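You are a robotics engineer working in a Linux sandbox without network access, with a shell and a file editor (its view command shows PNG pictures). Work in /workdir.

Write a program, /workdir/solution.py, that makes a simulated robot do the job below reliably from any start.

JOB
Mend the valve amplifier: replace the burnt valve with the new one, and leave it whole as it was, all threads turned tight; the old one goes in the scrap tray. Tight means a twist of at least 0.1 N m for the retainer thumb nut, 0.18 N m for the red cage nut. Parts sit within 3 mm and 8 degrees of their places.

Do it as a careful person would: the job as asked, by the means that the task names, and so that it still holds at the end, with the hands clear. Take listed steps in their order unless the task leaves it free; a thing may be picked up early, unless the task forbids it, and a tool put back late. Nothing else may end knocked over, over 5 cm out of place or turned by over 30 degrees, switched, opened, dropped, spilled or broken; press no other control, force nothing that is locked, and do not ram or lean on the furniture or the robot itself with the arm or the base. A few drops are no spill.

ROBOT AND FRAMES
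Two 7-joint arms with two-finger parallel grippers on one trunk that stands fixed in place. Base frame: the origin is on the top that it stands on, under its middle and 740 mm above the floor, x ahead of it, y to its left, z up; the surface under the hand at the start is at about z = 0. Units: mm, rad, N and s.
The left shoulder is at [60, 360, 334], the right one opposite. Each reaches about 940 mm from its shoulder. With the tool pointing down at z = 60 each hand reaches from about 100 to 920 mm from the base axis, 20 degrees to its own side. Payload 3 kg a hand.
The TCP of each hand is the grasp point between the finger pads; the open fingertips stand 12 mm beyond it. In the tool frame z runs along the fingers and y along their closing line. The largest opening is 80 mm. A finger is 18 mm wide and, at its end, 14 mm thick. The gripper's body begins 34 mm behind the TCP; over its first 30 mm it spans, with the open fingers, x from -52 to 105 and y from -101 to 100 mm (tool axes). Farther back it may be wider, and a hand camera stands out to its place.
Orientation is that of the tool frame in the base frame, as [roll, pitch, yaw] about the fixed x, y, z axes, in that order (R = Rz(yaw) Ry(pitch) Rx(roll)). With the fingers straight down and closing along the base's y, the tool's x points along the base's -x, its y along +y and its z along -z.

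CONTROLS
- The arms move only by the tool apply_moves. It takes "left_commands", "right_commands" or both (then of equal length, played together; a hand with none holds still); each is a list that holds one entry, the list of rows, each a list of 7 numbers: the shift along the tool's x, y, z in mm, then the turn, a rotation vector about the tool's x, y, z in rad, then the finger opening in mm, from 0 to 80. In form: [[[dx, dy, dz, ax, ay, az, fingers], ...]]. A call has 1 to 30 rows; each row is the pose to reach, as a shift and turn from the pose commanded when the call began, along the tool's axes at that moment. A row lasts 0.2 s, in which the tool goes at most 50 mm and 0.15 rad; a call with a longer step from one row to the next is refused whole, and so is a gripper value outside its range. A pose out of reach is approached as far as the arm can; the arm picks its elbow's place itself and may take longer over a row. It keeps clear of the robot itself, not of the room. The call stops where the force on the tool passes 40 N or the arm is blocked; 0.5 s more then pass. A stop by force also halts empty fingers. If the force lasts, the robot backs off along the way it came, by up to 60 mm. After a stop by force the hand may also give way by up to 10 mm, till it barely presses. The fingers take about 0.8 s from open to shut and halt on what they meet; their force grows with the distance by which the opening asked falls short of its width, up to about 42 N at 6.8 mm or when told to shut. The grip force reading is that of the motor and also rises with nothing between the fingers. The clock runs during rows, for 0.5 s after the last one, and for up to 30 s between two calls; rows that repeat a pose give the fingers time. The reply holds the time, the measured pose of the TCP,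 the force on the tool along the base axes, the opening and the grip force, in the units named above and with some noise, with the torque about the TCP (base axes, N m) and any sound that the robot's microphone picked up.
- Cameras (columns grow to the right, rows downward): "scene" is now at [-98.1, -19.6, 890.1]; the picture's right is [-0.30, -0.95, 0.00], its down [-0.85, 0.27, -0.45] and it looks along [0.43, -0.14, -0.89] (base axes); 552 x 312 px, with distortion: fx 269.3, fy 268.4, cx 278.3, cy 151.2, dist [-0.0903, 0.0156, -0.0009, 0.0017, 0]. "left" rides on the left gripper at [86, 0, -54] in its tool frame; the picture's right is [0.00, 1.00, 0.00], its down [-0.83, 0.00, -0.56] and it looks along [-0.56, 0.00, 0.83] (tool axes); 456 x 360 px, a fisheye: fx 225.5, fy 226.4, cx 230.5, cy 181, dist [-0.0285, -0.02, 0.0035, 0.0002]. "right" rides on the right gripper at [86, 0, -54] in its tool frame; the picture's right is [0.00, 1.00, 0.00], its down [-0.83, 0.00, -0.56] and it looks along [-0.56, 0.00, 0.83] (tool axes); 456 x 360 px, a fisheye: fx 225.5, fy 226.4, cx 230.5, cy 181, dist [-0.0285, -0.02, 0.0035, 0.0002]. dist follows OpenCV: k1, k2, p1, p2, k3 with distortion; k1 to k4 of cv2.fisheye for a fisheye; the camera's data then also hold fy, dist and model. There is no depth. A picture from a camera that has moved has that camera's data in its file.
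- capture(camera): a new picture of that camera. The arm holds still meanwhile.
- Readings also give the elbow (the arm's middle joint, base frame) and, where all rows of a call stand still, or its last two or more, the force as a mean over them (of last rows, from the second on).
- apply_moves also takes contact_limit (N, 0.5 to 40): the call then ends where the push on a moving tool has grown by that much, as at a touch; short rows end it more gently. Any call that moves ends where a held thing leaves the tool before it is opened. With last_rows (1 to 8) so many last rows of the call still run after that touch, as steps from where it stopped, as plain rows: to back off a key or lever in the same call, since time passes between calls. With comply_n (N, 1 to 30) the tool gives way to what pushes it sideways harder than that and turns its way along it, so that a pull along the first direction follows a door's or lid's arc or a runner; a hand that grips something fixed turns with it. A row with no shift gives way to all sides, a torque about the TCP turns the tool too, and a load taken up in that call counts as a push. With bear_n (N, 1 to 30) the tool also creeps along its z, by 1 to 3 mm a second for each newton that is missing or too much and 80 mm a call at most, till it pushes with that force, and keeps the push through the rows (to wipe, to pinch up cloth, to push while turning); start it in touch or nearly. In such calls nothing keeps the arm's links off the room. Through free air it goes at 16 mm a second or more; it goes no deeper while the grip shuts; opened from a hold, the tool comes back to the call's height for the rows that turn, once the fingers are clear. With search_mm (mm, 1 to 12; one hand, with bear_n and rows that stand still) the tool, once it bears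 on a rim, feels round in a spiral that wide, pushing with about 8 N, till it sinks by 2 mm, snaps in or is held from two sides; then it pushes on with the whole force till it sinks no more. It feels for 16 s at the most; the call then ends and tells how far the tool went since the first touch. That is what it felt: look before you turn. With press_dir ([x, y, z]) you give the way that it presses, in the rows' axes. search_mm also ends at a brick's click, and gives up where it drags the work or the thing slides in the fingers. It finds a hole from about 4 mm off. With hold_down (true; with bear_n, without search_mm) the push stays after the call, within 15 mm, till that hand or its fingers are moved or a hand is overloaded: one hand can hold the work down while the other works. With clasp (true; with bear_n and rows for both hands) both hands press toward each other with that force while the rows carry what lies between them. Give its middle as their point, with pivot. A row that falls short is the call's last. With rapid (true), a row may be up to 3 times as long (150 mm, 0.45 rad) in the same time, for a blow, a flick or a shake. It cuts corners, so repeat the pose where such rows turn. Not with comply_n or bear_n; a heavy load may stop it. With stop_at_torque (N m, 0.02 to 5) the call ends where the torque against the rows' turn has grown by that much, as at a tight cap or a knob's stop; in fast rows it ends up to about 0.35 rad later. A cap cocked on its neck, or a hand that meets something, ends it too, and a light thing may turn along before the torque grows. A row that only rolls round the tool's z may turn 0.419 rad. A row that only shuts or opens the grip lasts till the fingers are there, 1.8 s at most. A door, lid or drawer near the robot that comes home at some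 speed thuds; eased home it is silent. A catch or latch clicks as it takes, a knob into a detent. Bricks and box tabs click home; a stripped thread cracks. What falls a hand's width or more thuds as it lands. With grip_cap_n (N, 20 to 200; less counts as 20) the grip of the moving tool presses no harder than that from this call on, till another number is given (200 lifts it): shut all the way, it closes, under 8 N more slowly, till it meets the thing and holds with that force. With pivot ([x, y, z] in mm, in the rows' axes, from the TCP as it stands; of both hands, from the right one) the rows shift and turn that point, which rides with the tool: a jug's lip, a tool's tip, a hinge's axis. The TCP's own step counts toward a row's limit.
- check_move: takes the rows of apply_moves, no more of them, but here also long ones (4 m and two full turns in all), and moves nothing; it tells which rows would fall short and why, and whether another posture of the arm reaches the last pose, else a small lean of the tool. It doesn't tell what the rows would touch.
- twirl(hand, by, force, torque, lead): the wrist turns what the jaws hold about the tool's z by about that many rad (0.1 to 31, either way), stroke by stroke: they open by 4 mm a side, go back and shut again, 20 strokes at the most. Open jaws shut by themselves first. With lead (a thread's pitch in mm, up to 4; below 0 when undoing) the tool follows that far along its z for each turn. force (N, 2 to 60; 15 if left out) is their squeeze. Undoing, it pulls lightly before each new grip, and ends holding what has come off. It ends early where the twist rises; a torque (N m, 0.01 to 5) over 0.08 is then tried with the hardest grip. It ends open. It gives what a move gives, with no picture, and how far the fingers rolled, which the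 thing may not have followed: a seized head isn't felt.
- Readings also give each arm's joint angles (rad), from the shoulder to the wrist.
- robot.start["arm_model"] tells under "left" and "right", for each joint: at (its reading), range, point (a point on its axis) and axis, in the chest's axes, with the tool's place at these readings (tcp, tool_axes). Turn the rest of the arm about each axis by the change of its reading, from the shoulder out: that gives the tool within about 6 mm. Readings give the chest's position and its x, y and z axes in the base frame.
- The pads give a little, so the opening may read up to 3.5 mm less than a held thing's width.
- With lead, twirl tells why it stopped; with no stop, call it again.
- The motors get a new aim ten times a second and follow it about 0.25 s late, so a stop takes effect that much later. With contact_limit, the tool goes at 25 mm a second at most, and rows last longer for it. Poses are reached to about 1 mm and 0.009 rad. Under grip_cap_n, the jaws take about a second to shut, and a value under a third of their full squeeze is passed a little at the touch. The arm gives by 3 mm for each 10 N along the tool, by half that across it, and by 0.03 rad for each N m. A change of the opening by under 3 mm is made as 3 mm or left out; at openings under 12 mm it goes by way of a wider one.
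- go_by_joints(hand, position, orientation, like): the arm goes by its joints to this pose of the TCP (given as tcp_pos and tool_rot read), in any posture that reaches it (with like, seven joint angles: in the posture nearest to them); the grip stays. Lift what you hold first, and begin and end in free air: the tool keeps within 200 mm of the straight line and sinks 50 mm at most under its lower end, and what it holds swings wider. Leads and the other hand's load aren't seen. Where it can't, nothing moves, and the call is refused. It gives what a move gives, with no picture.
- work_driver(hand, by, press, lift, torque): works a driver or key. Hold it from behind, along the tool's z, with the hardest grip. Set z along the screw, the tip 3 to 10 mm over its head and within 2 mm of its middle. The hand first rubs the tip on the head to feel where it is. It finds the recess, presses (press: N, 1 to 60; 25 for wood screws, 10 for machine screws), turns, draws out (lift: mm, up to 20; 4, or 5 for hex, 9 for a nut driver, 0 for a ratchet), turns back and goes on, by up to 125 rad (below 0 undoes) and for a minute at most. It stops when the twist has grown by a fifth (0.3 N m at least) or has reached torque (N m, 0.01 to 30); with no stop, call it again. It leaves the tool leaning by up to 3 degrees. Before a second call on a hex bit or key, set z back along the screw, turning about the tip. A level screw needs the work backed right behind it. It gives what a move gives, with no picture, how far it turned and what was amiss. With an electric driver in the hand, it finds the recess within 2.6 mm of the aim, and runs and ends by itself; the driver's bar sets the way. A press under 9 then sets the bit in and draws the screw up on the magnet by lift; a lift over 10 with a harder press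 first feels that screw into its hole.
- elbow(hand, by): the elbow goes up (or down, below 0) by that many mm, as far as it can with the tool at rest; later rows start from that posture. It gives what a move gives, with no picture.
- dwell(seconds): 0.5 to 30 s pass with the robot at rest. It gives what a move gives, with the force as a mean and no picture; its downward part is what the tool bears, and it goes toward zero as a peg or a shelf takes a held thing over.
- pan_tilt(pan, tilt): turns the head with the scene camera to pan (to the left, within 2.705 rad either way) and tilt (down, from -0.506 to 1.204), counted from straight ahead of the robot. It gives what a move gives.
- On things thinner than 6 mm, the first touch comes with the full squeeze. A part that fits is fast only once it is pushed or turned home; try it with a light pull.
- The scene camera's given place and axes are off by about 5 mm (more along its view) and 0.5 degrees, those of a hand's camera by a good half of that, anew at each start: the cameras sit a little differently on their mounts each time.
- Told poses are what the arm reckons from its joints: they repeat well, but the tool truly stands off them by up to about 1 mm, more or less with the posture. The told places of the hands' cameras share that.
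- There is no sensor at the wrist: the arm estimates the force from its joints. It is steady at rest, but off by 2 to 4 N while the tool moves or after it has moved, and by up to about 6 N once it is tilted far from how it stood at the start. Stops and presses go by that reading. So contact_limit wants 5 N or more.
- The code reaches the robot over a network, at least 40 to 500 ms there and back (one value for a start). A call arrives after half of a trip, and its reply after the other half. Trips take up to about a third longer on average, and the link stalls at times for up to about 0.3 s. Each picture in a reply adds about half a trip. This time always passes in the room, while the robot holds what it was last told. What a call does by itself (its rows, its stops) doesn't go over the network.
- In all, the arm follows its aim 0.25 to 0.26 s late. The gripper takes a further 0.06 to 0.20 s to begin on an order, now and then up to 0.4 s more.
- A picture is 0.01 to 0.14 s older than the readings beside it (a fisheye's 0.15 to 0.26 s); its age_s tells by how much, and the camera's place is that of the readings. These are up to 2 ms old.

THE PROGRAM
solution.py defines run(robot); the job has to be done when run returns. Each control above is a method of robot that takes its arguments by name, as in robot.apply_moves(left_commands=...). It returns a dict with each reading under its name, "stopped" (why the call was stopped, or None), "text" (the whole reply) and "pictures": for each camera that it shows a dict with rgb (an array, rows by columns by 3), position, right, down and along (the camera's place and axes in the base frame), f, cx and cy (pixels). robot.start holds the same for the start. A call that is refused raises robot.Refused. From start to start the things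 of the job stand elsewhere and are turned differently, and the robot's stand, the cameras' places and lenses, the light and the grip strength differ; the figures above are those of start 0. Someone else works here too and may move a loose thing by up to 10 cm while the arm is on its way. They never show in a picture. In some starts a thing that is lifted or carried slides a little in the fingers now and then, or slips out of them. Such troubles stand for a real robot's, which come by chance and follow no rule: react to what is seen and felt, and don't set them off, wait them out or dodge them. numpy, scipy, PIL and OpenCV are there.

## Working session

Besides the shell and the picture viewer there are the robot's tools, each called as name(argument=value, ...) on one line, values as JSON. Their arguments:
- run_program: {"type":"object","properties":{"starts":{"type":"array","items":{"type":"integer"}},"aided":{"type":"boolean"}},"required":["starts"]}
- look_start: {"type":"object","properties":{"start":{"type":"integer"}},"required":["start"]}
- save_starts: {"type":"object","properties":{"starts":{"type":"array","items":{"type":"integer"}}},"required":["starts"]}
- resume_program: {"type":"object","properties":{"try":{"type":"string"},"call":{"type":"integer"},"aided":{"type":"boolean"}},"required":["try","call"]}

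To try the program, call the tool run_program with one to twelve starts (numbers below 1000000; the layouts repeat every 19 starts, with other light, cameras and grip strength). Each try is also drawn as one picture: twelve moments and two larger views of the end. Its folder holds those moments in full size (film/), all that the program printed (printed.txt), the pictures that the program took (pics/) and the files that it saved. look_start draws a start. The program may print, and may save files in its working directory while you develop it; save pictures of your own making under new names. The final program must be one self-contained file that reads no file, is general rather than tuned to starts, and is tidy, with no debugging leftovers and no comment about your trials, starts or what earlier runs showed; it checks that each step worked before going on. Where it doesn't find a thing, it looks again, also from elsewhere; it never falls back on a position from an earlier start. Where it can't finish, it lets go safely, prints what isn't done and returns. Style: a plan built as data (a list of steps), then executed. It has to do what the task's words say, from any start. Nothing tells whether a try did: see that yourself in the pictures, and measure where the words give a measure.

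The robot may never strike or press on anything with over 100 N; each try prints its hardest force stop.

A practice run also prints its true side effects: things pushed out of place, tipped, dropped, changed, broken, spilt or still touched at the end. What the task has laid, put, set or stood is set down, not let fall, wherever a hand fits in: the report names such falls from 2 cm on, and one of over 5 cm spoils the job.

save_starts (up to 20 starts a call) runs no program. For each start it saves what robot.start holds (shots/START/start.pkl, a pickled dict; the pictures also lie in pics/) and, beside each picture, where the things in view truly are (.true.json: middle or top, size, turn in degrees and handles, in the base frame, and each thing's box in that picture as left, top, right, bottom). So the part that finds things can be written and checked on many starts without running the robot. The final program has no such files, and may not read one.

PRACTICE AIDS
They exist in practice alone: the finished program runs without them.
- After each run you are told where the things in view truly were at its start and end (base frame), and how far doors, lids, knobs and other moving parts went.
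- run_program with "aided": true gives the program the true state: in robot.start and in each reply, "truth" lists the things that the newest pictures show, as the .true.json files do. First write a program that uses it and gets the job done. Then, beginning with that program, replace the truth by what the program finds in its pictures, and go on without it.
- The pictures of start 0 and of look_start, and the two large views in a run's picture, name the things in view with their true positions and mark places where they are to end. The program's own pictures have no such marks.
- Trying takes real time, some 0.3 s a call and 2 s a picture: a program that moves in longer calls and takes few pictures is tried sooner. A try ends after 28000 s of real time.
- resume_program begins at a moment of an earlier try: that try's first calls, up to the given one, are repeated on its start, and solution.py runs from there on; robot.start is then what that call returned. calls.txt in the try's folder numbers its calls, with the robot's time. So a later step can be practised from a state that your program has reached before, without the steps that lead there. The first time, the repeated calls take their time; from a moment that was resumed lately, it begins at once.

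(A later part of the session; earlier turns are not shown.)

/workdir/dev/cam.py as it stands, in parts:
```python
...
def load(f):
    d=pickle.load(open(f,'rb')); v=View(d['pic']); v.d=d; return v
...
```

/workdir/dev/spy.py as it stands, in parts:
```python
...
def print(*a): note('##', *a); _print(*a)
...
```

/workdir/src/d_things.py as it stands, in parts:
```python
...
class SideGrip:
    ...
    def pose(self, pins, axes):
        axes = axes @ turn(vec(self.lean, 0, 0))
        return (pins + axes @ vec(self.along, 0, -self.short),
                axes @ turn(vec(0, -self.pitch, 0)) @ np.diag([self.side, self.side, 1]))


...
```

run_program(starts=[20,21,26,27,28,29,30,31,34,37,23,25], aided=true)

```text
start 20: the program ran to its end; ended at 137 s after 71 calls; force stops 0; side effects: none; picture: runs/017_start20/film.png
truly, at the start (base frame, mm): valve cage middle [254.0, 112.0, 107.0], turned -90.0 degrees; new valve middle [226.0, -117.0, 15.0], turned 110.0 degrees; red cage nut middle [254.0, 112.0, 170.0], turned -90.0 degrees; burnt valve middle [254.0, 47.0, 96.0], turned -90.0 degrees; scrap top [265.0, 389.0, 4.0], turned -87.0 degrees; leaflet middle [517.0, 113.0, 133.0], turned -94.0 degrees
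truly, at the end (base frame, mm): valve cage middle [254.0, 112.0, 107.0], turned -90.0 degrees; new valve middle [226.0, -117.0, 15.0], turned 110.0 degrees; red cage nut middle [254.0, 112.0, 170.0], turned -90.0 degrees; burnt valve middle [254.0, 47.0, 96.0], turned -90.0 degrees; scrap top [265.0, 389.0, 4.0], turned -87.0 degrees; valve amplifier tone knob middle [203.0, 115.0, 32.0], turned to 0.0 degrees (shut 0.0, open 300.0); valve amplifier middle [298.0, 110.0, 87.0], turned -90.0 degrees; valve holding block middle [214.0, -70.0, 11.0], turned -68.0 degrees; leaflet middle [517.0, 113.0, 133.0], turned -94.0 degrees; black coil middle [306.0, -725.0, 15.0], turned -90.0 degrees; cream coil middle [364.0, -725.0, 15.0], turned -90.0 degrees; scrap tray middle [265.0, 389.0, 15.0], turned -87.0 degrees; pole piece board middle [286.0, -725.0, 9.0], turned -90.0 degrees; leaflet middle [570.0, -510.0, 133.0], turned -90.0 degrees
truly, parts that move: valve amplifier tone knob turns from 0 (shut) to 300 (open) degrees: 0 at the start, 0 to 0 on the way, 0 at the end; valve amplifier volume knob turns from 0 (shut) to 300 (open) degrees: 0 at the start, 0 to 0 on the way, 0 at the end
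Mishap: the left arm falls short.
Mishap: the left arm falls short.
Mishap: the left arm falls short.
Mishap: the left arm falls short.
Not done: find the amplifier; find the scrap tray and room for the parts; undo the red cage nut; lift off the cage; find the thumb nuts; undo the outer thumb nut; undo the inner thumb nut; lift off the retainer; lay the burnt valve in the scrap tray; plug in the new valve; put the retainer back; tighten the outer thumb nut; tighten the inner thumb nut; find the thumb nuts again; put the cage back; tighten the red cage nut.

start 21: the program ran to its end; ended at 227 s after 189 calls; force stops 0; side effects: none; picture: runs/017_start21/film.png
truly, at the start (base frame, mm): valve cage middle [304.0, 12.0, 107.0], turned -90.0 degrees; new valve middle [345.0, -251.0, 15.0], turned -83.0 degrees; red cage nut middle [304.0, 12.0, 170.0], turned -90.0 degrees; burnt valve middle [304.0, -53.0, 96.0], turned -90.0 degrees; scrap top [317.0, 248.0, 4.0], turned -89.0 degrees; leaflet middle [618.0, 119.0, 133.0], turned -91.0 degrees; red bar magnet middle [421.0, -333.0, 13.0], turned -90.0 degrees; blue bar magnet middle [421.0, -437.0, 13.0], turned -90.0 degrees; brass base plate middle [348.0, -385.0, 31.0], turned -90.0 degrees
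truly, at the end (base frame, mm): valve cage middle [304.0, 12.0, 107.0], turned -90.0 degrees; new valve middle [345.0, -251.0, 15.0], turned -83.0 degrees; red cage nut middle [304.0, 12.0, 170.0], turned -90.0 degrees; scrap top [317.0, 248.0, 4.0], turned -89.0 degrees; leaflet middle [618.0, 119.0, 133.0], turned -91.0 degrees; pickup cover middle [248.0, -385.0, 25.0], turned -90.0 degrees; blue bar magnet middle [421.0, -437.0, 13.0], turned -90.0 degrees; brass base plate middle [348.0, -385.0, 31.0], turned -90.0 degrees; leaflet middle [620.0, -610.0, 133.0], turned -90.0 degrees; black coil middle [356.0, -825.0, 15.0], turned -90.0 degrees
truly, parts that move: valve amplifier tone knob turns from 0 (shut) to 300 (open) degrees: 0 at the start, 0 to 0 on the way, 0 at the end; valve amplifier volume knob turns from 0 (shut) to 300 (open) degrees: 0 at the start, 0 to 0 on the way, 0 at the end
Mishap: the amplifier is not found.
Mishap: the scrap tray is not found.
Mishap: the scrap tray is not found.
Mishap: the scrap tray is not found.
Mishap: the scrap tray is not found.
Not done: find the scrap tray and room for the parts; undo the red cage nut; lift off the cage; find the thumb nuts; undo the outer thumb nut; undo the inner thumb nut; lift off the retainer; lay the burnt valve in the scrap tray; plug in the new valve; put the retainer back; tighten the outer thumb nut; tighten the inner thumb nut; find the thumb nuts again; put the cage back; tighten the red cage nut.

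start 26: the program ran to its end; ended at 554 s after 263 calls; force stops 3, the hardest at 40 N; side effects: none; picture: runs/017_start26/film.png
truly, at the start (base frame, mm): valve cage middle [254.0, -38.0, 107.0], turned -90.0 degrees; new valve middle [414.0, -234.0, 15.0], turned 7.0 degrees; red cage nut middle [254.0, -38.0, 170.0], turned -90.0 degrees; scrap top [232.0, 230.0, 4.0], turned -91.0 degrees; leaflet middle [561.0, 2.0, 133.0], turned -93.0 degrees; red bar magnet middle [371.0, -383.0, 13.0], turned -90.0 degrees; blue bar magnet middle [371.0, -487.0, 13.0], turned -90.0 degrees; brass base plate middle [298.0, -435.0, 31.0], turned -90.0 degrees; valve holding block middle [353.0, -245.0, 11.0], turned -99.0 degrees; cover board middle [281.0, -435.0, 8.0], turned -90.0 degrees; valve amplifier middle [299.0, -40.0, 87.0], turned -90.0 degrees
truly, at the end (base frame, mm): valve retainer middle [410.0, 485.0, 5.0], turned -88.0 degrees; valve cage middle [508.0, 407.0, 55.0], turned -90.0 degrees; new valve middle [414.0, -234.0, 15.0], turned 7.0 degrees; retainer thumb nut middle [343.0, 480.0, 7.0], turned -67.0 degrees; retainer thumb nut middle [363.0, 420.0, 7.0], turned 66.0 degrees; red cage nut middle [384.0, 360.0, 9.0], turned -129.0 degrees; burnt valve middle [253.0, -103.0, 96.0], turned -90.0 degrees; valve amplifier middle [298.0, -40.0, 87.0], turned -90.0 degrees; valve amplifier tone knob middle [203.0, -35.0, 32.0], turned to 0.0 degrees (shut 0.0, open 300.0); valve amplifier volume knob middle [203.0, 22.0, 32.0], turned to 0.0 degrees (shut 0.0, open 300.0); valve holding block middle [353.0, -245.0, 11.0], turned -99.0 degrees; leaflet middle [561.0, 2.0, 133.0], turned -93.0 degrees; blue bar magnet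 middle [371.0, -487.0, 13.0], turned -90.0 degrees; leaflet middle [570.0, -660.0, 133.0], turned -90.0 degrees; brass base plate middle [298.0, -435.0, 31.0], turned -90.0 degrees; pickup cover middle [198.0, -435.0, 25.0], turned -90.0 degrees
truly, parts that move: valve amplifier tone knob turns from 0 (shut) to 300 (open) degrees: 0 at the start, 0 to 0 on the way, 0 at the end; valve amplifier volume knob turns from 0 (shut) to 300 (open) degrees: 0 at the start, 0 to 0 on the way, 0 at the end
Mishap: stopped in row 23 (left hand): the force on the tool passed its limit at 40 N (the readings are from after the stop); the commanded pose is now the measured one.
Mishap while freeing the hands: stopped in row 7 (left hand): the force on the tool passed its limit at 40 N (the readings are from after the stop); the commanded pose is now the measured one.
Mishap while freeing the hands: stopped in row 7 (left hand): the force on the tool passed its limit at 40 N (the readings are from after the stop); the commanded pose is now the measured one.
Mishap: the left hand lost what it held.
Mishap: stopped in row 1 (left hand): the held thing left the tool; the commanded pose is now the measured one.
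Mishap: the retainer is not between the fingers.
Not done: lift off the retainer; lay the burnt valve in the scrap tray; plug in the new valve; put the retainer back; tighten the outer thumb nut; tighten the inner thumb nut; find the thumb nuts again; put the cage back; tighten the red cage nut.

start 27: the program ran to its end; ended at 488 s after 279 calls; force stops 0; side effects: none; picture: runs/017_start27/film.png
truly, at the start (base frame, mm): valve cage middle [304.0, 62.0, 107.0], turned -90.0 degrees; new valve middle [213.0, -118.0, 15.0], turned 102.0 degrees; red cage nut middle [304.0, 62.0, 170.0], turned -90.0 degrees; burnt valve middle [304.0, -3.0, 96.0], turned -90.0 degrees; scrap top [328.0, 282.0, 4.0], turned -76.0 degrees; leaflet middle [613.0, 18.0, 133.0], turned -89.0 degrees; red bar magnet middle [421.0, -283.0, 13.0], turned -90.0 degrees; brass base plate middle [348.0, -335.0, 31.0], turned -90.0 degrees; blue bar magnet middle [421.0, -387.0, 13.0], turned -90.0 degrees; cover board middle [331.0, -335.0, 8.0], turned -90.0 degrees; valve amplifier middle [349.0, 60.0, 87.0], turned -90.0 degrees; pickup cover middle [248.0, -335.0, 25.0], turned -90.0 degrees
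truly, at the end (base frame, mm): valve retainer middle [303.0, -3.0, 139.0], turned -90.0 degrees; valve cage middle [553.0, 523.0, 55.0], turned -90.0 degrees; new valve middle [213.0, -118.0, 15.0], turned 102.0 degrees; retainer thumb nut middle [333.0, 507.0, 7.0], turned -67.0 degrees; retainer thumb nut middle [369.0, 463.0, 7.0], turned 159.0 degrees; red cage nut middle [433.0, 462.0, 9.0], turned -147.0 degrees; burnt valve middle [303.0, -3.0, 96.0], turned -90.0 degrees; scrap top [328.0, 282.0, 4.0], turned -76.0 degrees; scrap tray middle [328.0, 282.0, 15.0], turned -76.0 degrees; valve amplifier volume knob middle [253.0, 123.0, 32.0], turned to 0.0 degrees (shut 0.0, open 300.0); control plate middle [296.0, 735.0, 16.0], turned 0.0 degrees; valve amplifier middle [348.0, 60.0, 87.0], turned -90.0 degrees; valve amplifier tone knob middle [253.0, 66.0, 32.0], turned to 0.0 degrees (shut 0.0, open 300.0); small parts board middle [241.0, 795.0, 10.0], turned -90.0 degrees; black coil middle [356.0, -775.0, 15.0], turned -90.0 degrees; pole piece board middle [336.0, -775.0, 9.0], turned -90.0 degrees
truly, parts that move: valve amplifier tone knob turns from 0 (shut) to 300 (open) degrees: 0 at the start, 0 to 0 on the way, 0 at the end; valve amplifier volume knob turns from 0 (shut) to 300 (open) degrees: 0 at the start, 0 to 0 on the way, 0 at the end
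Mishap: the left arm falls short.
Mishap while freeing the hands: the left arm falls short.
Mishap while freeing the hands: the left arm falls short.
Mishap: the left arm falls short.
Mishap while freeing the hands: the left arm falls short.
Mishap while freeing the hands: the left arm falls short.
Mishap: the left arm falls short.
Mishap while freeing the hands: the left arm falls short.
Mishap while freeing the hands: the left arm falls short.
Mishap: the left arm falls short.
Mishap while freeing the hands: the left arm falls short.
Mishap while freeing the hands: the left arm falls short.
Mishap: the left arm falls short.
Mishap while freeing the hands: the left arm falls short.
Mishap while freeing the hands: the left arm falls short.
Mishap: the left arm falls short.
Mishap while freeing the hands: the left arm falls short.
Mishap while freeing the hands: the left arm falls short.
Mishap: the left arm falls short.
Mishap while freeing the hands: the left arm falls short.
Mishap while freeing the hands: the left arm falls short.
Mishap: the left arm falls short.
Mishap while freeing the hands: the left arm falls short.
Mishap while freeing the hands: the left arm falls short.
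Not done: lift off the retainer; lay the burnt valve in the scrap tray; plug in the new valve; put the retainer back; tighten the outer thumb nut; tighten the inner thumb nut; find the thumb nuts again; put the cage back; tighten the red cage nut.

start 28: the program ran to its end; ended at 1265 s after 606 calls; force stops 0; side effects: none; picture: runs/017_start28/film.png
truly, at the start (base frame, mm): valve cage middle [304.0, 12.0, 107.0], turned -90.0 degrees; new valve middle [374.0, -185.0, 15.0], turned 168.0 degrees; red cage nut middle [304.0, 12.0, 170.0], turned -90.0 degrees; scrap top [334.0, 224.0, 4.0], turned -89.0 degrees; leaflet middle [579.0, -41.0, 133.0], turned -97.0 degrees
truly, at the end (base frame, mm): valve cage middle [304.0, 12.0, 107.0], turned -90.0 degrees; red cage nut middle [304.0, 12.0, 170.0], turned -48.0 degrees; burnt valve middle [331.0, 213.0, 19.0], turned -21.0 degrees; scrap top [334.0, 224.0, 4.0], turned -89.0 degrees; valve amplifier middle [348.0, 10.0, 87.0], turned -90.0 degrees; valve amplifier tone knob middle [253.0, 15.0, 32.0], turned to 0.0 degrees (shut 0.0, open 300.0); valve amplifier volume knob middle [253.0, 72.0, 32.0], turned to 0.0 degrees (shut 0.0, open 300.0); leaflet middle [579.0, -41.0, 133.0], turned -97.0 degrees; valve holding block middle [316.0, -195.0, 11.0], turned -90.0 degrees; scrap tray middle [334.0, 224.0, 15.0], turned -89.0 degrees; pickup cover middle [248.0, -385.0, 25.0], turned -90.0 degrees; blue bar magnet middle [421.0, -437.0, 13.0], turned -90.0 degrees; brass base plate middle [348.0, -385.0, 31.0], turned -90.0 degrees; leaflet middle [620.0, -610.0, 133.0], turned -90.0 degrees; black coil middle [356.0, -825.0, 15.0], turned -90.0 degrees
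truly, parts that move: valve amplifier tone knob turns from 0 (shut) to 300 (open) degrees: 0 at the start, 0 to 0 on the way, 0 at the end; valve amplifier volume knob turns from 0 (shut) to 300 (open) degrees: 0 at the start, 0 to 0 on the way, 0 at the end
The amplifier is mended.

start 29: the program ran to its end; ended at 1327 s after 621 calls; force stops 1, the hardest at 40 N; side effects: none; picture: runs/017_start29/film.png
truly, at the start (base frame, mm): valve cage middle [304.0, 12.0, 107.0], turned -90.0 degrees; new valve middle [329.0, -167.0, 15.0], turned -87.0 degrees; red cage nut middle [304.0, 12.0, 170.0], turned -90.0 degrees; burnt valve middle [304.0, -53.0, 96.0], turned -90.0 degrees; scrap top [322.0, 279.0, 4.0], turned -70.0 degrees; leaflet middle [581.0, -31.0, 133.0], turned -95.0 degrees; valve amplifier middle [349.0, 10.0, 87.0], turned -90.0 degrees; valve holding block middle [385.0, -221.0, 11.0], turned -112.0 degrees; red bar magnet middle [421.0, -333.0, 13.0], turned -90.0 degrees; scrap tray middle [322.0, 279.0, 15.0], turned -70.0 degrees; blue bar magnet middle [421.0, -437.0, 13.0], turned -90.0 degrees
truly, at the end (base frame, mm): valve cage middle [302.0, 11.0, 107.0], turned -90.0 degrees; red cage nut middle [303.0, 12.0, 170.0], turned -46.0 degrees; burnt valve middle [319.0, 271.0, 19.0], turned -11.0 degrees; scrap top [322.0, 279.0, 4.0], turned -70.0 degrees; valve amplifier middle [347.0, 9.0, 87.0], turned -90.0 degrees; valve amplifier tone knob middle [252.0, 15.0, 32.0], turned to 0.0 degrees (shut 0.0, open 300.0); valve amplifier volume knob middle [253.0, 72.0, 32.0], turned to 0.0 degrees (shut 0.0, open 300.0); leaflet middle [581.0, -31.0, 133.0], turned -95.0 degrees; valve holding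 block middle [385.0, -221.0, 11.0], turned -112.0 degrees; scrap tray middle [322.0, 279.0, 15.0], turned -70.0 degrees; pickup cover middle [248.0, -385.0, 25.0], turned -90.0 degrees; blue bar magnet middle [421.0, -437.0, 13.0], turned -90.0 degrees; brass base plate middle [348.0, -385.0, 31.0], turned -90.0 degrees; leaflet middle [620.0, -610.0, 133.0], turned -90.0 degrees; black coil middle [356.0, -825.0, 15.0], turned -90.0 degrees
truly, parts that move: valve amplifier tone knob turns from 0 (shut) to 300 (open) degrees: 0 at the start, 0 to 0 on the way, 0 at the end; valve amplifier volume knob turns from 0 (shut) to 300 (open) degrees: 0 at the start, 0 to 0 on the way, 0 at the end
Mishap: stopped in row 17 (left hand): the force on the tool passed its limit at 40 N (the readings are from after the stop); the commanded pose is now the measured one.
The amplifier is mended.

start 30: the program ran to its end; ended at 519 s after 260 calls; force stops 3, the hardest at 40 N; side effects: none; picture: runs/017_start30/film.png
truly, at the start (base frame, mm): valve cage middle [254.0, -38.0, 107.0], turned -90.0 degrees; new valve middle [339.0, -276.0, 15.0], turned 12.0 degrees; red cage nut middle [254.0, -38.0, 170.0], turned -90.0 degrees; burnt valve middle [254.0, -103.0, 96.0], turned -90.0 degrees; scrap top [306.0, 231.0, 4.0], turned -82.0 degrees; leaflet middle [549.0, 27.0, 133.0], turned -86.0 degrees; leaflet middle [570.0, -660.0, 133.0], turned -90.0 degrees; red bar magnet middle [371.0, -383.0, 13.0], turned -90.0 degrees; blue bar magnet middle [371.0, -487.0, 13.0], turned -90.0 degrees
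truly, at the end (base frame, mm): valve retainer middle [409.0, 482.0, 5.0], turned -93.0 degrees; valve cage middle [489.0, 423.0, 55.0], turned -90.0 degrees; new valve middle [339.0, -276.0, 15.0], turned 12.0 degrees; retainer thumb nut middle [346.0, 482.0, 7.0], turned -68.0 degrees; retainer thumb nut middle [364.0, 421.0, 7.0], turned -97.0 degrees; red cage nut middle [383.0, 361.0, 9.0], turned -135.0 degrees; burnt valve middle [254.0, -103.0, 96.0], turned -90.0 degrees; scrap top [306.0, 231.0, 4.0], turned -82.0 degrees; valve amplifier middle [298.0, -40.0, 87.0], turned -90.0 degrees; valve amplifier tone knob middle [203.0, -35.0, 32.0], turned to 0.0 degrees (shut 0.0, open 300.0); valve amplifier volume knob middle [203.0, 22.0, 32.0], turned to 0.0 degrees (shut 0.0, open 300.0); valve holding block middle [273.0, -260.0, 11.0], turned -112.0 degrees; leaflet middle [549.0, 27.0, 133.0], turned -86.0 degrees; blue bar magnet middle [371.0, -487.0, 13.0], turned -90.0 degrees; leaflet middle [570.0, -660.0, 133.0], turned -90.0 degrees; brass base plate middle [298.0, -435.0, 31.0], turned -90.0 degrees
truly, parts that move: valve amplifier tone knob turns from 0 (shut) to 300 (open) degrees: 0 at the start, 0 to 0 on the way, 0 at the end; valve amplifier volume knob turns from 0 (shut) to 300 (open) degrees: 0 at the start, 0 to 0 on the way, 0 at the end
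Mishap: stopped in row 25 (left hand): the force on the tool passed its limit at 40 N (the readings are from after the stop); the commanded pose is now the measured one.
Mishap while freeing the hands: stopped in row 11 (left hand): the force on the tool passed its limit at 40 N (the readings are from after the stop); the commanded pose is now the measured one.
Mishap while freeing the hands: stopped in row 11 (left hand): the force on the tool passed its limit at 40 N (the readings are from after the stop); the commanded pose is now the measured one.
Mishap: the left hand lost what it held.
Mishap: the retainer is not between the fingers.
Mishap: the retainer is not between the fingers.
Not done: lift off the retainer; lay the burnt valve in the scrap tray; plug in the new valve; put the retainer back; tighten the outer thumb nut; tighten the inner thumb nut; find the thumb nuts again; put the cage back; tighten the red cage nut.

start 31: the program ran to its end; ended at 1373 s after 627 calls; force stops 1, the hardest at 40 N; side effects: none; picture: runs/017_start31/film.png
truly, at the start (base frame, mm): valve cage middle [304.0, 12.0, 107.0], turned -90.0 degrees; new valve middle [226.0, -14.0, 15.0], turned -8.0 degrees; red cage nut middle [304.0, 12.0, 170.0], turned -90.0 degrees; burnt valve middle [304.0, -53.0, 96.0], turned -90.0 degrees; scrap top [318.0, 279.0, 4.0], turned -102.0 degrees; leaflet middle [590.0, -46.0, 133.0], turned -84.0 degrees; red bar magnet middle [421.0, -333.0, 13.0], turned -90.0 degrees; blue bar magnet middle [421.0, -437.0, 13.0], turned -90.0 degrees; brass base plate middle [348.0, -385.0, 31.0], turned -90.0 degrees; valve holding block middle [316.0, -195.0, 11.0], turned -90.0 degrees
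truly, at the end (base frame, mm): valve cage middle [302.0, 12.0, 107.0], turned -90.0 degrees; red cage nut middle [303.0, 12.0, 170.0], turned -57.0 degrees; burnt valve middle [309.0, 271.0, 19.0], turned -29.0 degrees; scrap top [318.0, 279.0, 4.0], turned -102.0 degrees; valve amplifier middle [347.0, 10.0, 87.0], turned -90.0 degrees; valve amplifier tone knob middle [252.0, 15.0, 32.0], turned to 0.0 degrees (shut 0.0, open 300.0); valve amplifier volume knob middle [252.0, 72.0, 32.0], turned to 0.0 degrees (shut 0.0, open 300.0); leaflet middle [590.0, -46.0, 133.0], turned -84.0 degrees; valve holding block middle [316.0, -195.0, 11.0], turned -90.0 degrees; scrap tray middle [318.0, 279.0, 15.0], turned -102.0 degrees; pickup cover middle [248.0, -385.0, 25.0], turned -90.0 degrees; blue bar magnet middle [421.0, -437.0, 13.0], turned -90.0 degrees; brass base plate middle [348.0, -385.0, 31.0], turned -90.0 degrees; leaflet middle [620.0, -610.0, 133.0], turned -90.0 degrees; black coil middle [356.0, -825.0, 15.0], turned -90.0 degrees
truly, parts that move: valve amplifier tone knob turns from 0 (shut) to 300 (open) degrees: 0 at the start, 0 to 0 on the way, 0 at the end; valve amplifier volume knob turns from 0 (shut) to 300 (open) degrees: 0 at the start, 0 to 0 on the way, 0 at the end
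Mishap: stopped in row 1 (left hand): the force on the tool passed its limit at 40 N (the readings are from after the stop); the commanded pose is now the measured one.
The amplifier is mended.

start 34: the program ran to its end; ended at 679 s after 545 calls; force stops 0; side effects: va valve is still touched; picture: runs/017_start34/film.png
truly, at the start (base frame, mm): valve cage middle [304.0, 12.0, 107.0], turned -90.0 degrees; new valve middle [345.0, -254.0, 15.0], turned -77.0 degrees; red cage nut middle [304.0, 12.0, 170.0], turned -90.0 degrees; burnt valve middle [304.0, -53.0, 96.0], turned -90.0 degrees; scrap top [335.0, 286.0, 4.0], turned -69.0 degrees; leaflet middle [580.0, -49.0, 133.0], turned -92.0 degrees; red bar magnet middle [421.0, -333.0, 13.0], turned -90.0 degrees; blue bar magnet middle [421.0, -437.0, 13.0], turned -90.0 degrees
truly, at the end (base frame, mm): valve retainer middle [418.0, 501.0, 5.0], turned -90.0 degrees; valve cage middle [554.0, 457.0, 55.0], turned -90.0 degrees; new valve middle [451.0, 1.0, 443.0], turned 127.0 degrees; retainer thumb nut middle [352.0, 484.0, 7.0], turned -68.0 degrees; red cage nut middle [433.0, 410.0, 9.0], turned -147.0 degrees; burnt valve middle [335.0, 274.0, 19.0], turned -14.0 degrees; scrap top [335.0, 286.0, 4.0], turned -69.0 degrees; leaflet middle [580.0, -49.0, 133.0], turned -92.0 degrees; valve amplifier middle [348.0, 10.0, 87.0], turned -90.0 degrees; valve amplifier tone knob middle [253.0, 15.0, 32.0], turned to 0.0 degrees (shut 0.0, open 300.0)
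truly, parts that move: valve amplifier tone knob turns from 0 (shut) to 300 (open) degrees: 0 at the start, 0 to 0 on the way, 0 at the end; valve amplifier volume knob turns from 0 (shut) to 300 (open) degrees: 0 at the start, 0 to 0 on the way, 0 at the end
Mishap: the left arm falls short.
Mishap while freeing the hands: the left arm falls short.
Mishap while freeing the hands: the left arm falls short.
Mishap: the new valve is not found.
Mishap while freeing the hands: the left arm falls short.
Mishap while freeing the hands: the left arm falls short.
Mishap: the new valve is not found.
Mishap while freeing the hands: the left arm falls short.
Mishap while freeing the hands: the left arm falls short.
Mishap: the new valve is not found.
Mishap while freeing the hands: the left arm falls short.
Mishap while freeing the hands: the left arm falls short.
Not done: plug in the new valve; put the retainer back; tighten the outer thumb nut; tighten the inner thumb nut; find the thumb nuts again; put the cage back; tighten the red cage nut.

start 37: the program ran to its end; ended at 525 s after 281 calls; force stops 3, the hardest at 40 N; side effects: none; picture: runs/017_start37/film.png
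truly, at the start (base frame, mm): valve cage middle [254.0, -38.0, 107.0], turned -90.0 degrees; new valve middle [187.0, -248.0, 15.0], turned -11.0 degrees; red cage nut middle [254.0, -38.0, 170.0], turned -90.0 degrees; burnt valve middle [254.0, -103.0, 96.0], turned -90.0 degrees; scrap top [291.0, 238.0, 4.0], turned -118.0 degrees; leaflet middle [505.0, 12.0, 133.0], turned -90.0 degrees; red bar magnet middle [371.0, -383.0, 13.0], turned -90.0 degrees; blue bar magnet middle [371.0, -487.0, 13.0], turned -90.0 degrees; brass base plate middle [298.0, -435.0, 31.0], turned -90.0 degrees; leaflet middle [570.0, -660.0, 133.0], turned -90.0 degrees; valve amplifier middle [299.0, -40.0, 87.0], turned -90.0 degrees; cover board middle [281.0, -435.0, 8.0], turned -90.0 degrees
truly, at the end (base frame, mm): valve retainer middle [395.0, 482.0, 5.0], turned -90.0 degrees; valve cage middle [473.0, 424.0, 55.0], turned -90.0 degrees; new valve middle [187.0, -248.0, 15.0], turned -11.0 degrees; retainer thumb nut middle [343.0, 481.0, 7.0], turned 14.0 degrees; retainer thumb nut middle [363.0, 421.0, 7.0], turned -143.0 degrees; red cage nut middle [381.0, 363.0, 9.0], turned 150.0 degrees; burnt valve middle [254.0, -103.0, 96.0], turned -90.0 degrees; scrap top [291.0, 238.0, 4.0], turned -118.0 degrees; valve amplifier middle [298.0, -40.0, 87.0], turned -90.0 degrees; valve amplifier tone knob middle [203.0, -35.0, 32.0], turned to 0.0 degrees (shut 0.0, open 300.0); valve amplifier volume knob middle [203.0, 22.0, 32.0], turned to 0.0 degrees (shut 0.0, open 300.0); valve holding block middle [238.0, -258.0, 11.0], turned -91.0 degrees; leaflet middle [505.0, 12.0, 133.0], turned -90.0 degrees; blue bar magnet middle [371.0, -487.0, 13.0], turned -90.0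 degrees; leaflet middle [570.0, -660.0, 133.0], turned -90.0 degrees; brass base plate middle [298.0, -435.0, 31.0], turned -90.0 degrees
truly, parts that move: valve amplifier tone knob turns from 0 (shut) to 300 (open) degrees: 0 at the start, 0 to 0 on the way, 0 at the end; valve amplifier volume knob turns from 0 (shut) to 300 (open) degrees: 0 at the start, 0 to 0 on the way, 0 at the end
Mishap: the left arm falls short.
Mishap: stopped in row 24 (left hand): the force on the tool passed its limit at 40 N (the readings are from after the stop); the commanded pose is now the measured one.
Mishap while freeing the hands: stopped in row 9 (left hand): the force on the tool passed its limit at 40 N (the readings are from after the stop); the commanded pose is now the measured one.
Mishap while freeing the hands: stopped in row 9 (left hand): the force on the tool passed its limit at 40 N (the readings are from after the stop); the commanded pose is now the measured one.
Mishap: the left hand lost what it held.
Mishap: the retainer is not between the fingers.
Mishap: the retainer is not between the fingers.
Not done: lift off the retainer; lay the burnt valve in the scrap tray; plug in the new valve; put the retainer back; tighten the outer thumb nut; tighten the inner thumb nut; find the thumb nuts again; put the cage back; tighten the red cage nut.

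start 23: the program ran to its end; ended at 561 s after 272 calls; force stops 3, the hardest at 45 N; side effects: none; picture: runs/017_start23/film.png
truly, at the start (base frame, mm): valve cage middle [304.0, -38.0, 107.0], turned -90.0 degrees; new valve middle [212.0, -113.0, 15.0], turned -80.0 degrees; red cage nut middle [304.0, -38.0, 170.0], turned -90.0 degrees; burnt valve middle [304.0, -103.0, 96.0], turned -90.0 degrees; scrap top [359.0, 206.0, 4.0], turned -100.0 degrees; leaflet middle [590.0, 3.0, 133.0], turned -87.0 degrees; red bar magnet middle [421.0, -383.0, 13.0], turned -90.0 degrees; scrap tray middle [359.0, 206.0, 15.0], turned -100.0 degrees; valve amplifier middle [349.0, -40.0, 87.0], turned -90.0 degrees; blue bar magnet middle [421.0, -487.0, 13.0], turned -90.0 degrees; brass base plate middle [348.0, -435.0, 31.0], turned -90.0 degrees; valve holding block middle [316.0, -245.0, 11.0], turned -90.0 degrees; cover board middle [331.0, -435.0, 8.0], turned -90.0 degrees; leaflet middle [620.0, -660.0, 133.0], turned -90.0 degrees
truly, at the end (base frame, mm): valve retainer middle [442.0, 454.0, 5.0], turned -91.0 degrees; valve cage middle [543.0, 410.0, 55.0], turned -90.0 degrees; new valve middle [212.0, -113.0, 15.0], turned -80.0 degrees; retainer thumb nut middle [363.0, 423.0, 7.0], turned -67.0 degrees; retainer thumb nut middle [369.0, 364.0, 7.0], turned -173.0 degrees; red cage nut middle [430.0, 365.0, 9.0], turned -141.0 degrees; burnt valve middle [302.0, -102.0, 96.0], turned -91.0 degrees; scrap top [359.0, 206.0, 4.0], turned -100.0 degrees; valve amplifier middle [347.0, -39.0, 87.0], turned -91.0 degrees; valve amplifier tone knob middle [252.0, -33.0, 32.0], turned to 0.0 degrees (shut 0.0, open 300.0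); valve amplifier volume knob middle [253.0, 24.0, 32.0], turned to 0.0 degrees (shut 0.0, open 300.0); valve holding block middle [316.0, -245.0, 11.0], turned -90.0 degrees; leaflet middle [590.0, 3.0, 133.0], turned -87.0 degrees; pickup cover middle [248.0, -435.0, 25.0], turned -90.0 degrees; brass base plate middle [348.0, -435.0, 31.0], turned -90.0 degrees; blue bar magnet middle [421.0, -487.0, 13.0], turned -90.0 degrees
truly, parts that move: valve amplifier tone knob turns from 0 (shut) to 300 (open) degrees: 0 at the start, 0 to 0 on the way, 0 at the end; valve amplifier volume knob turns from 0 (shut) to 300 (open) degrees: 0 at the start, 0 to 0 on the way, 0 at the end
Mishap: stopped in row 23 (left hand): the force on the tool passed its limit at 45 N (the readings are from after the stop); the commanded pose is now the measured one.
Mishap while freeing the hands: stopped in row 7 (left hand): the force on the tool passed its limit at 40 N (the readings are from after the stop); the commanded pose is now the measured one.
Mishap while freeing the hands: stopped in row 8 (left hand): the force on the tool passed its limit at 44 N (the readings are from after the stop); the commanded pose is now the measured one.
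Mishap: the left hand lost what it held.
Mishap: stopped in row 1 (left hand): the held thing left the tool; the commanded pose is now the measured one.
Mishap: stopped in row 1 (left hand): the held thing left the tool; the commanded pose is now the measured one.
Not done: lift off the retainer; lay the burnt valve in the scrap tray; plug in the new valve; put the retainer back; tighten the outer thumb nut; tighten the inner thumb nut; find the thumb nuts again; put the cage back; tighten the red cage nut.

start 25: the program ran to its end; ended at 510 s after 267 calls; force stops 3, the hardest at 40 N; side effects: none; picture: runs/017_start25/film.png
truly, at the start (base frame, mm): valve cage middle [304.0, -38.0, 107.0], turned -90.0 degrees; new valve middle [314.0, -214.0, 15.0], turned 170.0 degrees; red cage nut middle [304.0, -38.0, 170.0], turned -90.0 degrees; scrap top [361.0, 220.0, 4.0], turned -112.0 degrees; leaflet middle [580.0, -108.0, 133.0], turned -86.0 degrees; valve amplifier middle [349.0, -40.0, 87.0], turned -90.0 degrees; red bar magnet middle [421.0, -383.0, 13.0], turned -90.0 degrees; brass base plate middle [348.0, -435.0, 31.0], turned -90.0 degrees; valve holding block middle [325.0, -288.0, 11.0], turned -93.0 degrees; blue bar magnet middle [421.0, -487.0, 13.0], turned -90.0 degrees; valve amplifier volume knob middle [253.0, 22.0, 32.0], turned to 0.0 degrees (shut 0.0, open 300.0); cover board middle [331.0, -435.0, 8.0], turned -90.0 degrees; valve amplifier tone knob middle [253.0, -35.0, 32.0], turned to 0.0 degrees (shut 0.0, open 300.0); scrap tray middle [361.0, 220.0, 15.0], turned -112.0 degrees
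truly, at the end (base frame, mm): valve retainer middle [432.0, 467.0, 5.0], turned -91.0 degrees; valve cage middle [554.0, 410.0, 55.0], turned -91.0 degrees; new valve middle [314.0, -214.0, 15.0], turned 170.0 degrees; retainer thumb nut middle [365.0, 422.0, 7.0], turned -68.0 degrees; retainer thumb nut middle [372.0, 362.0, 7.0], turned 158.0 degrees; red cage nut middle [437.0, 377.0, 9.0], turned 114.0 degrees; burnt valve middle [304.0, -103.0, 96.0], turned -90.0 degrees; scrap top [361.0, 220.0, 4.0], turned -112.0 degrees; valve amplifier middle [348.0, -40.0, 87.0], turned -90.0 degrees; valve amplifier tone knob middle [253.0, -35.0, 32.0], turned to 0.0 degrees (shut 0.0, open 300.0); valve amplifier volume knob middle [253.0, 22.0, 32.0], turned to 0.0 degrees (shut 0.0, open 300.0); leaflet middle [580.0, -108.0, 133.0], turned -86.0 degrees; valve holding block middle [325.0, -288.0, 11.0], turned -93.0 degrees; pickup cover middle [248.0, -435.0, 25.0], turned -90.0 degrees; brass base plate middle [348.0, -435.0, 31.0], turned -90.0 degrees; blue bar magnet middle [421.0, -487.0, 13.0], turned -90.0 degrees
truly, parts that move: valve amplifier volume knob turns from 0 (shut) to 300 (open) degrees: 0 at the start, 0 to 0 on the way, 0 at the end; valve amplifier tone knob turns from 0 (shut) to 300 (open) degrees: 0 at the start, 0 to 0 on the way, 0 at the end
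Mishap: the left hand lost what it held.
Mishap: stopped in row 24 (left hand): the force on the tool passed its limit at 40 N (the readings are from after the stop); the commanded pose is now the measured one.
Mishap while freeing the hands: stopped in row 7 (left hand): the force on the tool passed its limit at 40 N (the readings are from after the stop); the commanded pose is now the measured one.
Mishap while freeing the hands: stopped in row 7 (left hand): the force on the tool passed its limit at 40 N (the readings are from after the stop); the commanded pose is now the measured one.
Mishap: the left hand lost what it held.
Mishap: the retainer is not between the fingers.
Mishap: the retainer is not between the fingers.
Not done: lift off the retainer; lay the burnt valve in the scrap tray; plug in the new valve; put the retainer back; tighten the outer thumb nut; tighten the inner thumb nut; find the thumb nuts again; put the cage back; tighten the red cage nut.
```

```bash
cd /workdir; for s in 28 29 31; do echo "== $s"; grep -A1 "square_up.*PIC" runs/017_start$s/log.txt | grep TRUE | tail -1 | grep -o "('nut'[^)]*)\|('retainer'[^)]*)\|('new valve'[^)]*)" | tr '\n' ' '; echo; grep -E "tighten.outer.twirl|start_thread.*(roll_to|feel|lower_onto )" runs/017_start$s/log.txt | sed -e 's/do_up\.//; s/{.by.*lead.: [0-9.]*}//; s/, / /g' | cut -c1-150 | tail -12; done; python3 - <<'EOF'
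import glob,pickle
for s in (28,29,31):
    for f in sorted(glob.glob(f'runs/017_start{s}/c*.pkl')):
        d=pickle.load(open(f,'rb'))
        if 'do_up' in d['where']: print(s,f[-8:-4],d['where'][6:30],[(t['name'][:3],t['centre'][1:],t['yaw']) for t in d['truth'] if 'nut' in t['name'] and abs(t['centre'][1]-d['pic']['position'][1])<20 and abs(t['centre'][0]-d['pic']['position'][0])<20])
EOF
```

```text
== 28
('retainer', [304.0, -53.0, 139.0], 89, 0) ('new valve', [304.0, -53.0, 96.0], -75, 0) ('nut', [304.0, -22.0, 142.0], -35, 0) ('nut', [304.0, -84.0, 142.0], -53, 0) 
451 t903 start_thread.lower_onto L [303.4 -21.9 160.3] yaw -35 tilt 0 F [1.3 -1.2 2.4] Tz 0.07 w 15.6 39.9 {'bear_n': 6 'search_mm': 4} STOP stopped i
516 t1029 tighten.outer.twirl L [302.2 -23.6 157.7] yaw -126 tilt 0 F [1.4 -1.3 0.4] Tz -0.15 w 27.2 0.1   
518 t1038 tighten.outer.twirl L [303.1 -22.6 158.5] yaw -126 tilt 0 F [-0.2 -0.6 -0.1] Tz -0.01 w 26.0 0.1   
520 t1053 tighten.outer.twirl L [303.4 -21.9 157.4] yaw -108 tilt 0 F [-0.5 -1.8 0.5] Tz -0.01 w 27.2 0.0  STOP the twist at the wrist rose to the tor
556 t1119 start_thread.take.close_on.feel L [437.8 410.7 14.7] yaw -91 tilt 0 F [0.6 -1.1 -0.1] Tz -0.04 w 37.6 0.0 {'contact_limit': 8}  
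562 t1131 start_thread.lower_onto.feel L [304.2 11.4 202.2] yaw 39 tilt 0 F [-0.5 -0.8 -0.6] Tz 0.12 w 26.0 27.4 {'contact_limit': 8}  
565 t1136 start_thread.lower_onto.feel L [304.7 11.6 188.0] yaw 39 tilt 0 F [0.1 -2.0 1.4] Tz 0.14 w 26.0 27.1 {'contact_limit': 8} STOP stopped in ro
566 t1140 start_thread.lower_onto L [302.9 11.6 181.6] yaw 39 tilt 1 F [-0.2 -1.8 1.0] Tz 0.15 w 25.6 25.7 {'bear_n': 6 'search_mm': 4} STOP stopped i
598 t1226 tighten.outer.twirl L [302.6 11.0 176.4] yaw -126 tilt 0 F [0.5 -1.5 -0.1] Tz 0.05 w 41.6 0.0   
600 t1235 tighten.outer.twirl L [303.1 11.3 176.1] yaw -126 tilt 0 F [0.2 -1.5 1.3] Tz 0.07 w 41.2 0.1   
602 t1244 tighten.outer.twirl L [303.2 11.8 175.9] yaw -126 tilt 0 F [0.6 1.2 0.4] Tz -0.01 w 42.4 0.1   
604 t1262 tighten.outer.twirl L [303.3 11.7 175.1] yaw -70 tilt 0 F [1.8 -0.5 0.7] Tz 0.05 w 42.8 0.0  STOP the twist at the wrist rose to the torque 
== 29
('retainer', [303.0, -54.0, 139.0], -90, 0) ('new valve', [303.0, -54.0, 96.0], -83, 0) ('nut', [303.0, -23.0, 142.0], -32, 0) ('nut', [303.0, -85.0, 142.0], -101, 0) 
431 t893 start_thread.roll_to L [302.3 -23.0 158.8] yaw -144 tilt 0 F [-2.6 6.2 4.4] Tz 0.17 w 16.0 40.6 {'stop_at_torque': 0.75}  
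496 t1024 tighten.outer.twirl L [303.2 -22.6 158.1] yaw -124 tilt 0 F [-1.3 0.2 -1.2] Tz 0.0 w 27.7 0.1   
498 t1033 tighten.outer.twirl L [303.4 -22.3 157.7] yaw -125 tilt 0 F [-0.7 1.3 -2.8] Tz 0.13 w 25.8 0.1   
500 t1049 tighten.outer.twirl L [303.1 -22.5 156.6] yaw -62 tilt 1 F [-0.6 2.5 -1.6] Tz 0.09 w 26.4 0.0  STOP the twist at the wrist rose to the torqu
572 t1182 start_thread.take.close_on.feel L [431.4 409.9 15.0] yaw -90 tilt 0 F [0.7 1.6 -1.2] Tz 0.27 w 37.6 0.0 {'contact_limit': 8}  
578 t1195 start_thread.lower_onto.feel L [303.1 10.8 201.9] yaw 39 tilt 0 F [-0.1 0.4 -2.0] Tz 0.16 w 26.2 24.3 {'contact_limit': 8}  
580 t1198 start_thread.lower_onto.feel L [302.9 11.0 188.2] yaw 39 tilt 0 F [-2.4 -0.3 -1.3] Tz 0.25 w 26.2 24.7 {'contact_limit': 8} STOP stopped in 
581 t1202 start_thread.lower_onto L [303.8 11.9 182.2] yaw 39 tilt 0 F [-0.7 -0.5 -2.9] Tz 0.24 w 26.0 23.3 {'bear_n': 6 'search_mm': 4} STOP stopped 
613 t1287 tighten.outer.twirl L [302.9 11.3 175.4] yaw -125 tilt 0 F [-0.3 1.8 -3.8] Tz 0.2 w 41.6 0.0   
615 t1297 tighten.outer.twirl L [302.8 11.1 176.2] yaw -125 tilt 0 F [-1.6 2.5 -2.6] Tz 0.02 w 41.4 0.0   
617 t1306 tighten.outer.twirl L [303.4 11.7 175.9] yaw -126 tilt 0 F [-1.7 1.4 -2.7] Tz 0.04 w 42.2 0.0   
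619 t1324 tighten.outer.twirl L [303.2 11.7 175.5] yaw -113 tilt 0 F [-0.2 2.0 -3.1] Tz 0.09 w 42.6 0.1  STOP the twist at the wrist rose to the torqu
== 31
('retainer', [302.0, -53.0, 139.0], -91, 0) ('new valve', [303.0, -53.0, 96.0], -71, 0) ('nut', [303.0, -22.0, 142.0], -7, 0) ('nut', [303.0, -84.0, 142.0], -100, 0) 
534 t1112 tighten.outer.twirl L [302.8 -22.2 157.3] yaw -125 tilt 0 F [0.4 -1.1 2.0] Tz 0.05 w 27.1 0.2   
536 t1122 tighten.outer.twirl L [302.6 -22.7 157.3] yaw -125 tilt 0 F [-0.2 -1.5 2.7] Tz 0.03 w 27.1 0.1   
538 t1132 tighten.outer.twirl L [303.6 -22.8 158.2] yaw -125 tilt 0 F [0.2 -2.0 2.5] Tz -0.1 w 27.1 0.1   
540 t1149 tighten.outer.twirl L [302.9 -23.3 157.3] yaw -75 tilt 0 F [1.0 -1.0 2.2] Tz -0.08 w 27.1 0.0  STOP the twist at the wrist rose to the torqu
576 t1218 start_thread.take.close_on.feel L [427.3 413.3 14.2] yaw -89 tilt 0 F [-0.8 0.1 2.7] Tz -0.02 w 38.0 0.0 {'contact_limit': 8}  
582 t1231 start_thread.lower_onto.feel L [302.1 11.5 202.3] yaw 39 tilt 0 F [-0.1 -2.4 3.6] Tz 0.03 w 26.4 26.1 {'contact_limit': 8}  
584 t1234 start_thread.lower_onto.feel L [301.7 11.4 187.8] yaw 39 tilt 0 F [1.4 -2.3 2.7] Tz -0.01 w 26.4 26.6 {'contact_limit': 8} STOP stopped in r
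585 t1238 start_thread.lower_onto L [303.2 12.1 181.4] yaw 39 tilt 0 F [-0.4 0.4 3.6] Tz 0.02 w 26.1 26.1 {'bear_n': 6 'search_mm': 4} STOP stopped in
619 t1331 tighten.outer.twirl L [302.1 11.4 176.0] yaw -125 tilt 0 F [1.1 -1.7 -0.3] Tz 0.03 w 41.6 0.1   
621 t1341 tighten.outer.twirl L [302.6 11.8 175.7] yaw -125 tilt 0 F [-1.2 -1.0 0.1] Tz -0.07 w 41.6 0.0   
623 t1350 tighten.outer.twirl L [302.5 11.6 175.7] yaw -125 tilt 0 F [0.5 -2.7 1.2] Tz -0.17 w 41.9 0.2   
625 t1369 tighten.outer.twirl L [302.5 11.7 175.3] yaw -124 tilt 0 F [-1.6 -0.7 1.2] Tz 0.09 w 42.6 0.1  STOP the twist at the wrist rose to the torqu
28 0378 start_thread.take.locate [('ret', [410.0, 7.0], -158.0)]
28 0380 start_thread.take []
28 0398 grip_on_thread.centre_on [('ret', [-84.0, 147.0], -35.0)]
28 0435 start_thread.take.locate [('ret', [471.0, 7.0], -68.0)]
28 0437 start_thread.take []
28 0456 grip_on_thread.centre_on [('ret', [-22.0, 147.0], -12.0)]
28 0550 start_thread.take.locate [('red', [411.0, 9.0], -151.0)]
28 0552 start_thread.take []
28 0571 grip_on_thread.centre_on [('red', [12.0, 176.0], -28.0)]
29 0357 start_thread.take.locate [('ret', [423.0, 7.0], 158.0)]
29 0359 start_thread.take []
29 0378 grip_on_thread.centre_on [('ret', [-84.0, 147.0], -81.0)]
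29 0415 start_thread.take.locate [('ret', [486.0, 7.0], -68.0)]
29 0417 start_thread.take []
29 0438 grip_on_thread.centre_on [('ret', [-23.0, 147.0], -122.0)]
29 0567 start_thread.take.locate [('red', [411.0, 9.0], -149.0)]
29 0569 start_thread.take []
29 0586 grip_on_thread.centre_on [('red', [11.0, 176.0], -24.0)]
31 0391 start_thread.take.locate [('ret', [410.0, 7.0], 158.0)]
31 0393 start_thread.take []
31 0415 grip_on_thread.centre_on [('ret', [-84.0, 147.0], 170.0)]
31 0454 start_thread.take.locate [('ret', [473.0, 7.0], -45.0)]
31 0456 start_thread.take []
31 0473 grip_on_thread.centre_on [('ret', [-22.0, 147.0], 10.0)]
31 0570 start_thread.take.locate [('red', [414.0, 9.0], -148.0)]
31 0572 start_thread.take []
31 0590 grip_on_thread.centre_on [('red', [12.0, 176.0], -22.0)]
```

```bash
cd /workdir; cat > dev/mis.sh <<'EOF'
#!/bin/bash
# mis.sh run nth before : lines before the nth mishap
awk -v k=${2:-1} -v b=${3:-3} '!/^      TRUE/{l[++n]=$0} /^## Mishap/{c++; if(c==k){for(i=n-b;i<=n;i++) print l[i]; exit}}' /workdir/runs/$1/log.txt | sed -e 's/\.move\b/.mv/; s/overlook/ov/; s/fit_new_valve/fnv/; s/scrap_burnt_valve/sbv/; s/locate_valve/lv/; s/STOP stopped in /STOP /; s/(left hand): //; s/; the commanded pose.*//; s/(the readings.*//; s/{.contact_limit.: \([0-9]*\)}/CL\1/; s/{.grip_cap_n.: \([0-9]*\)}/cap\1/; s/{.stop_at_torque.: 0.75}//; s/, / /g; s/ tilt 0 / /' | cut -c1-${4:-200}
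EOF
chmod +x dev/mis.sh; for s in 20 21 27 34 37 29 31 25; do echo "=== $s"; dev/mis.sh 017_start$s 1 4 260; done
```

```text
=== 20
13 t28 find_amplifier.travel L [253.9 115.7 215.5] yaw 178 F [-1.8 -1.0 -0.5] Tz 0.13 w 80.0 0.0   
14 find_amplifier PIC left [341.0 114.0 270.0]
15 t31 find_amplifier.travel L [222.6 132.7 215.1] yaw 164 tilt 8 F [-0.2 0.2 -0.9] Tz 0.03 w 80.0 0.1   
      TEXT left hand out of reach approached as far as the arm can: row 6 (row 6: the arm would meet the robot's body; short by 10.0 mm and 0.087 rad) | left joints allow a turn about the tool's z of: [0.0 -3.665]
## Mishap: the left arm falls short.
=== 21
58 find_amplifier.ov.can_move.reaches CHECK left hand would fall short: row 2 3 4 5 6 (row 2: the arm is stretched; short by 48.0 mm and 0.0 rad; no clear posture reaches the last pose from here)
59 find_amplifier.ov.can_move.reaches CHECK left hand would fall short: row 2 3 4 5 6 (row 2: the arm is stretched; short by 81.0 mm and 0.157 rad; no clear posture reaches the last pose from here)
60 find_amplifier.ov PIC left [334.0 -282.0 410.0]
   > sightings ('red cage nut' [])
## Mishap: the amplifier is not found.
=== 27
239 undo.locate.ov PIC left [332.0 508.0 195.0]
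   > sightings ('inner thumb nut' [[333.8 508.0 13.5]])
240 t449 lift_off.mv L [331.7 424.5 119.3] yaw -90 tilt 15 F [-0.2 0.1 1.1] Tz -0.17 w 47.5 0.1   
      TEXT left hand out of reach approached as far as the arm can: row 3 (row 3: the arm would meet the robot's body; short by 20.0 mm and 0.017 rad) | left joints allow a turn about the tool's z of: [0.0 -2.967]
## Mishap: the left arm falls short.
=== 34
295 t596 fnv.pick_up.back_off L [449.6 48.0 465.1] yaw 90 tilt 90 F [-1.3 2.2 -0.2] Tz -0.19 w 43.8 0.0   
296 t597 fnv.pick_up.point_down L [449.7 89.9 464.9] yaw 90 tilt 90 F [-0.6 1.7 -1.1] Tz -0.05 w 43.8 0.1   
297 t598 fnv.pick_up.point_down L [448.7 89.6 465.9] yaw 87 tilt 89 F [-0.2 2.8 -0.5] Tz -0.16 w 43.8 0.0   
      TEXT left hand out of reach approached as far as the arm can: row 1 (row 1: joint 5 6 at its end (1 is at the shoulder); short by 4.0 mm and 0.105 rad) | left joints allow a turn about the tool's z of: [2.094 -3.665]
## Mishap: the left arm falls short.
=== 37
152 t295 undo.comes_up.feel L [254.4 -134.5 169.8] yaw 25 F [-0.1 3.5 -1.6] Tz -0.27 w 15.8 43.0 CL8  
153 t296 undo.lift L [254.4 -134.9 180.0] yaw 25 F [-0.3 3.1 -2.7] Tz -0.19 w 15.8 43.7   
154 t303 undo.park.mv L [364.0 420.7 76.4] yaw -30 F [-2.6 3.0 0.8] Tz -0.06 w 15.8 43.2   
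      TEXT left hand out of reach approached as far as the arm can: row 21 (row 21: joint 4 at its end (1 is at the shoulder); short by 8.0 mm and 0.0 rad) | left joints allow a turn about the tool's z of: [2.094 -3.665]
## Mishap: the left arm falls short.
=== 29
527 t1090 put_back.take.close_on.grip.fingers L [550.7 508.3 93.4] yaw -90 F [-1.3 3.3 -3.6] Tz -0.05 w 54.0 24.6 cap25  
528 t1092 put_back.take.lift L [550.5 508.6 118.3] yaw -90 F [-1.1 1.8 -5.5] Tz 0.11 w 54.0 23.7   
529 t1096 put_back.lower_onto.mv L [393.2 193.2 233.8] yaw -89 tilt 1 F [-0.7 -0.1 -5.5] Tz 0.2 w 54.0 24.5  STOP row 17 the force on the tool passed its limit at 40 N 
      TEXT left joints allow a turn about the tool's z of: [2.443 -3.142] | stops so far: 1 the hardest at 40 N | stopped in row 17 the force on the tool passed its limit at 40 N 
## Mishap: stopped in row 17 the force on the tool passed its limit at 40 N 
=== 31
50 t90 undo.turn_nut.grip.fingers L [303.7 11.9 176.2] yaw 119 F [1.9 0.1 0.1] Tz -0.05 w 26.1 25.6 cap30  
51 t93 undo.turn_nut.roll_to L [304.0 12.1 177.0] yaw 39 F [4.0 0.7 2.0] Tz -0.08 w 25.4 26.9   
52 t94 undo.turn_nut.wind_back L [303.8 12.1 176.7] yaw 39 F [1.3 -1.0 0.6] Tz -0.07 w 38.6 0.1  STOP row 1 the force on the tool passed its limit at 40 N 
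      TEXT left joints allow a turn about the tool's z of: [5.236 -1.222] | stops so far: 1 the hardest at 40 N | stopped in row 1 the force on the tool passed its limit at 40 N 
## Mishap: stopped in row 1 the force on the tool passed its limit at 40 N 
=== 25
75 t142 undo.comes_up.feel L [304.6 -37.8 193.6] yaw 35 F [0.5 -0.9 -0.2] Tz 0.1 w 25.6 23.4 CL8  
76 t143 undo.lift L [304.8 -38.0 203.5] yaw 35 F [0.6 -0.3 -0.6] Tz 0.11 w 25.6 24.1   
77 t147 undo.park.mv L [430.2 364.0 63.0] yaw -89 F [0.1 -0.8 -0.7] Tz 0.18 w 5.9 0.0  STOP row 20 the held thing left the tool
      TEXT left joints allow a turn about the tool's z of: [2.967 -4.538] | stopped in row 20 the held thing left the tool
## Mishap: the left hand lost what it held.
```

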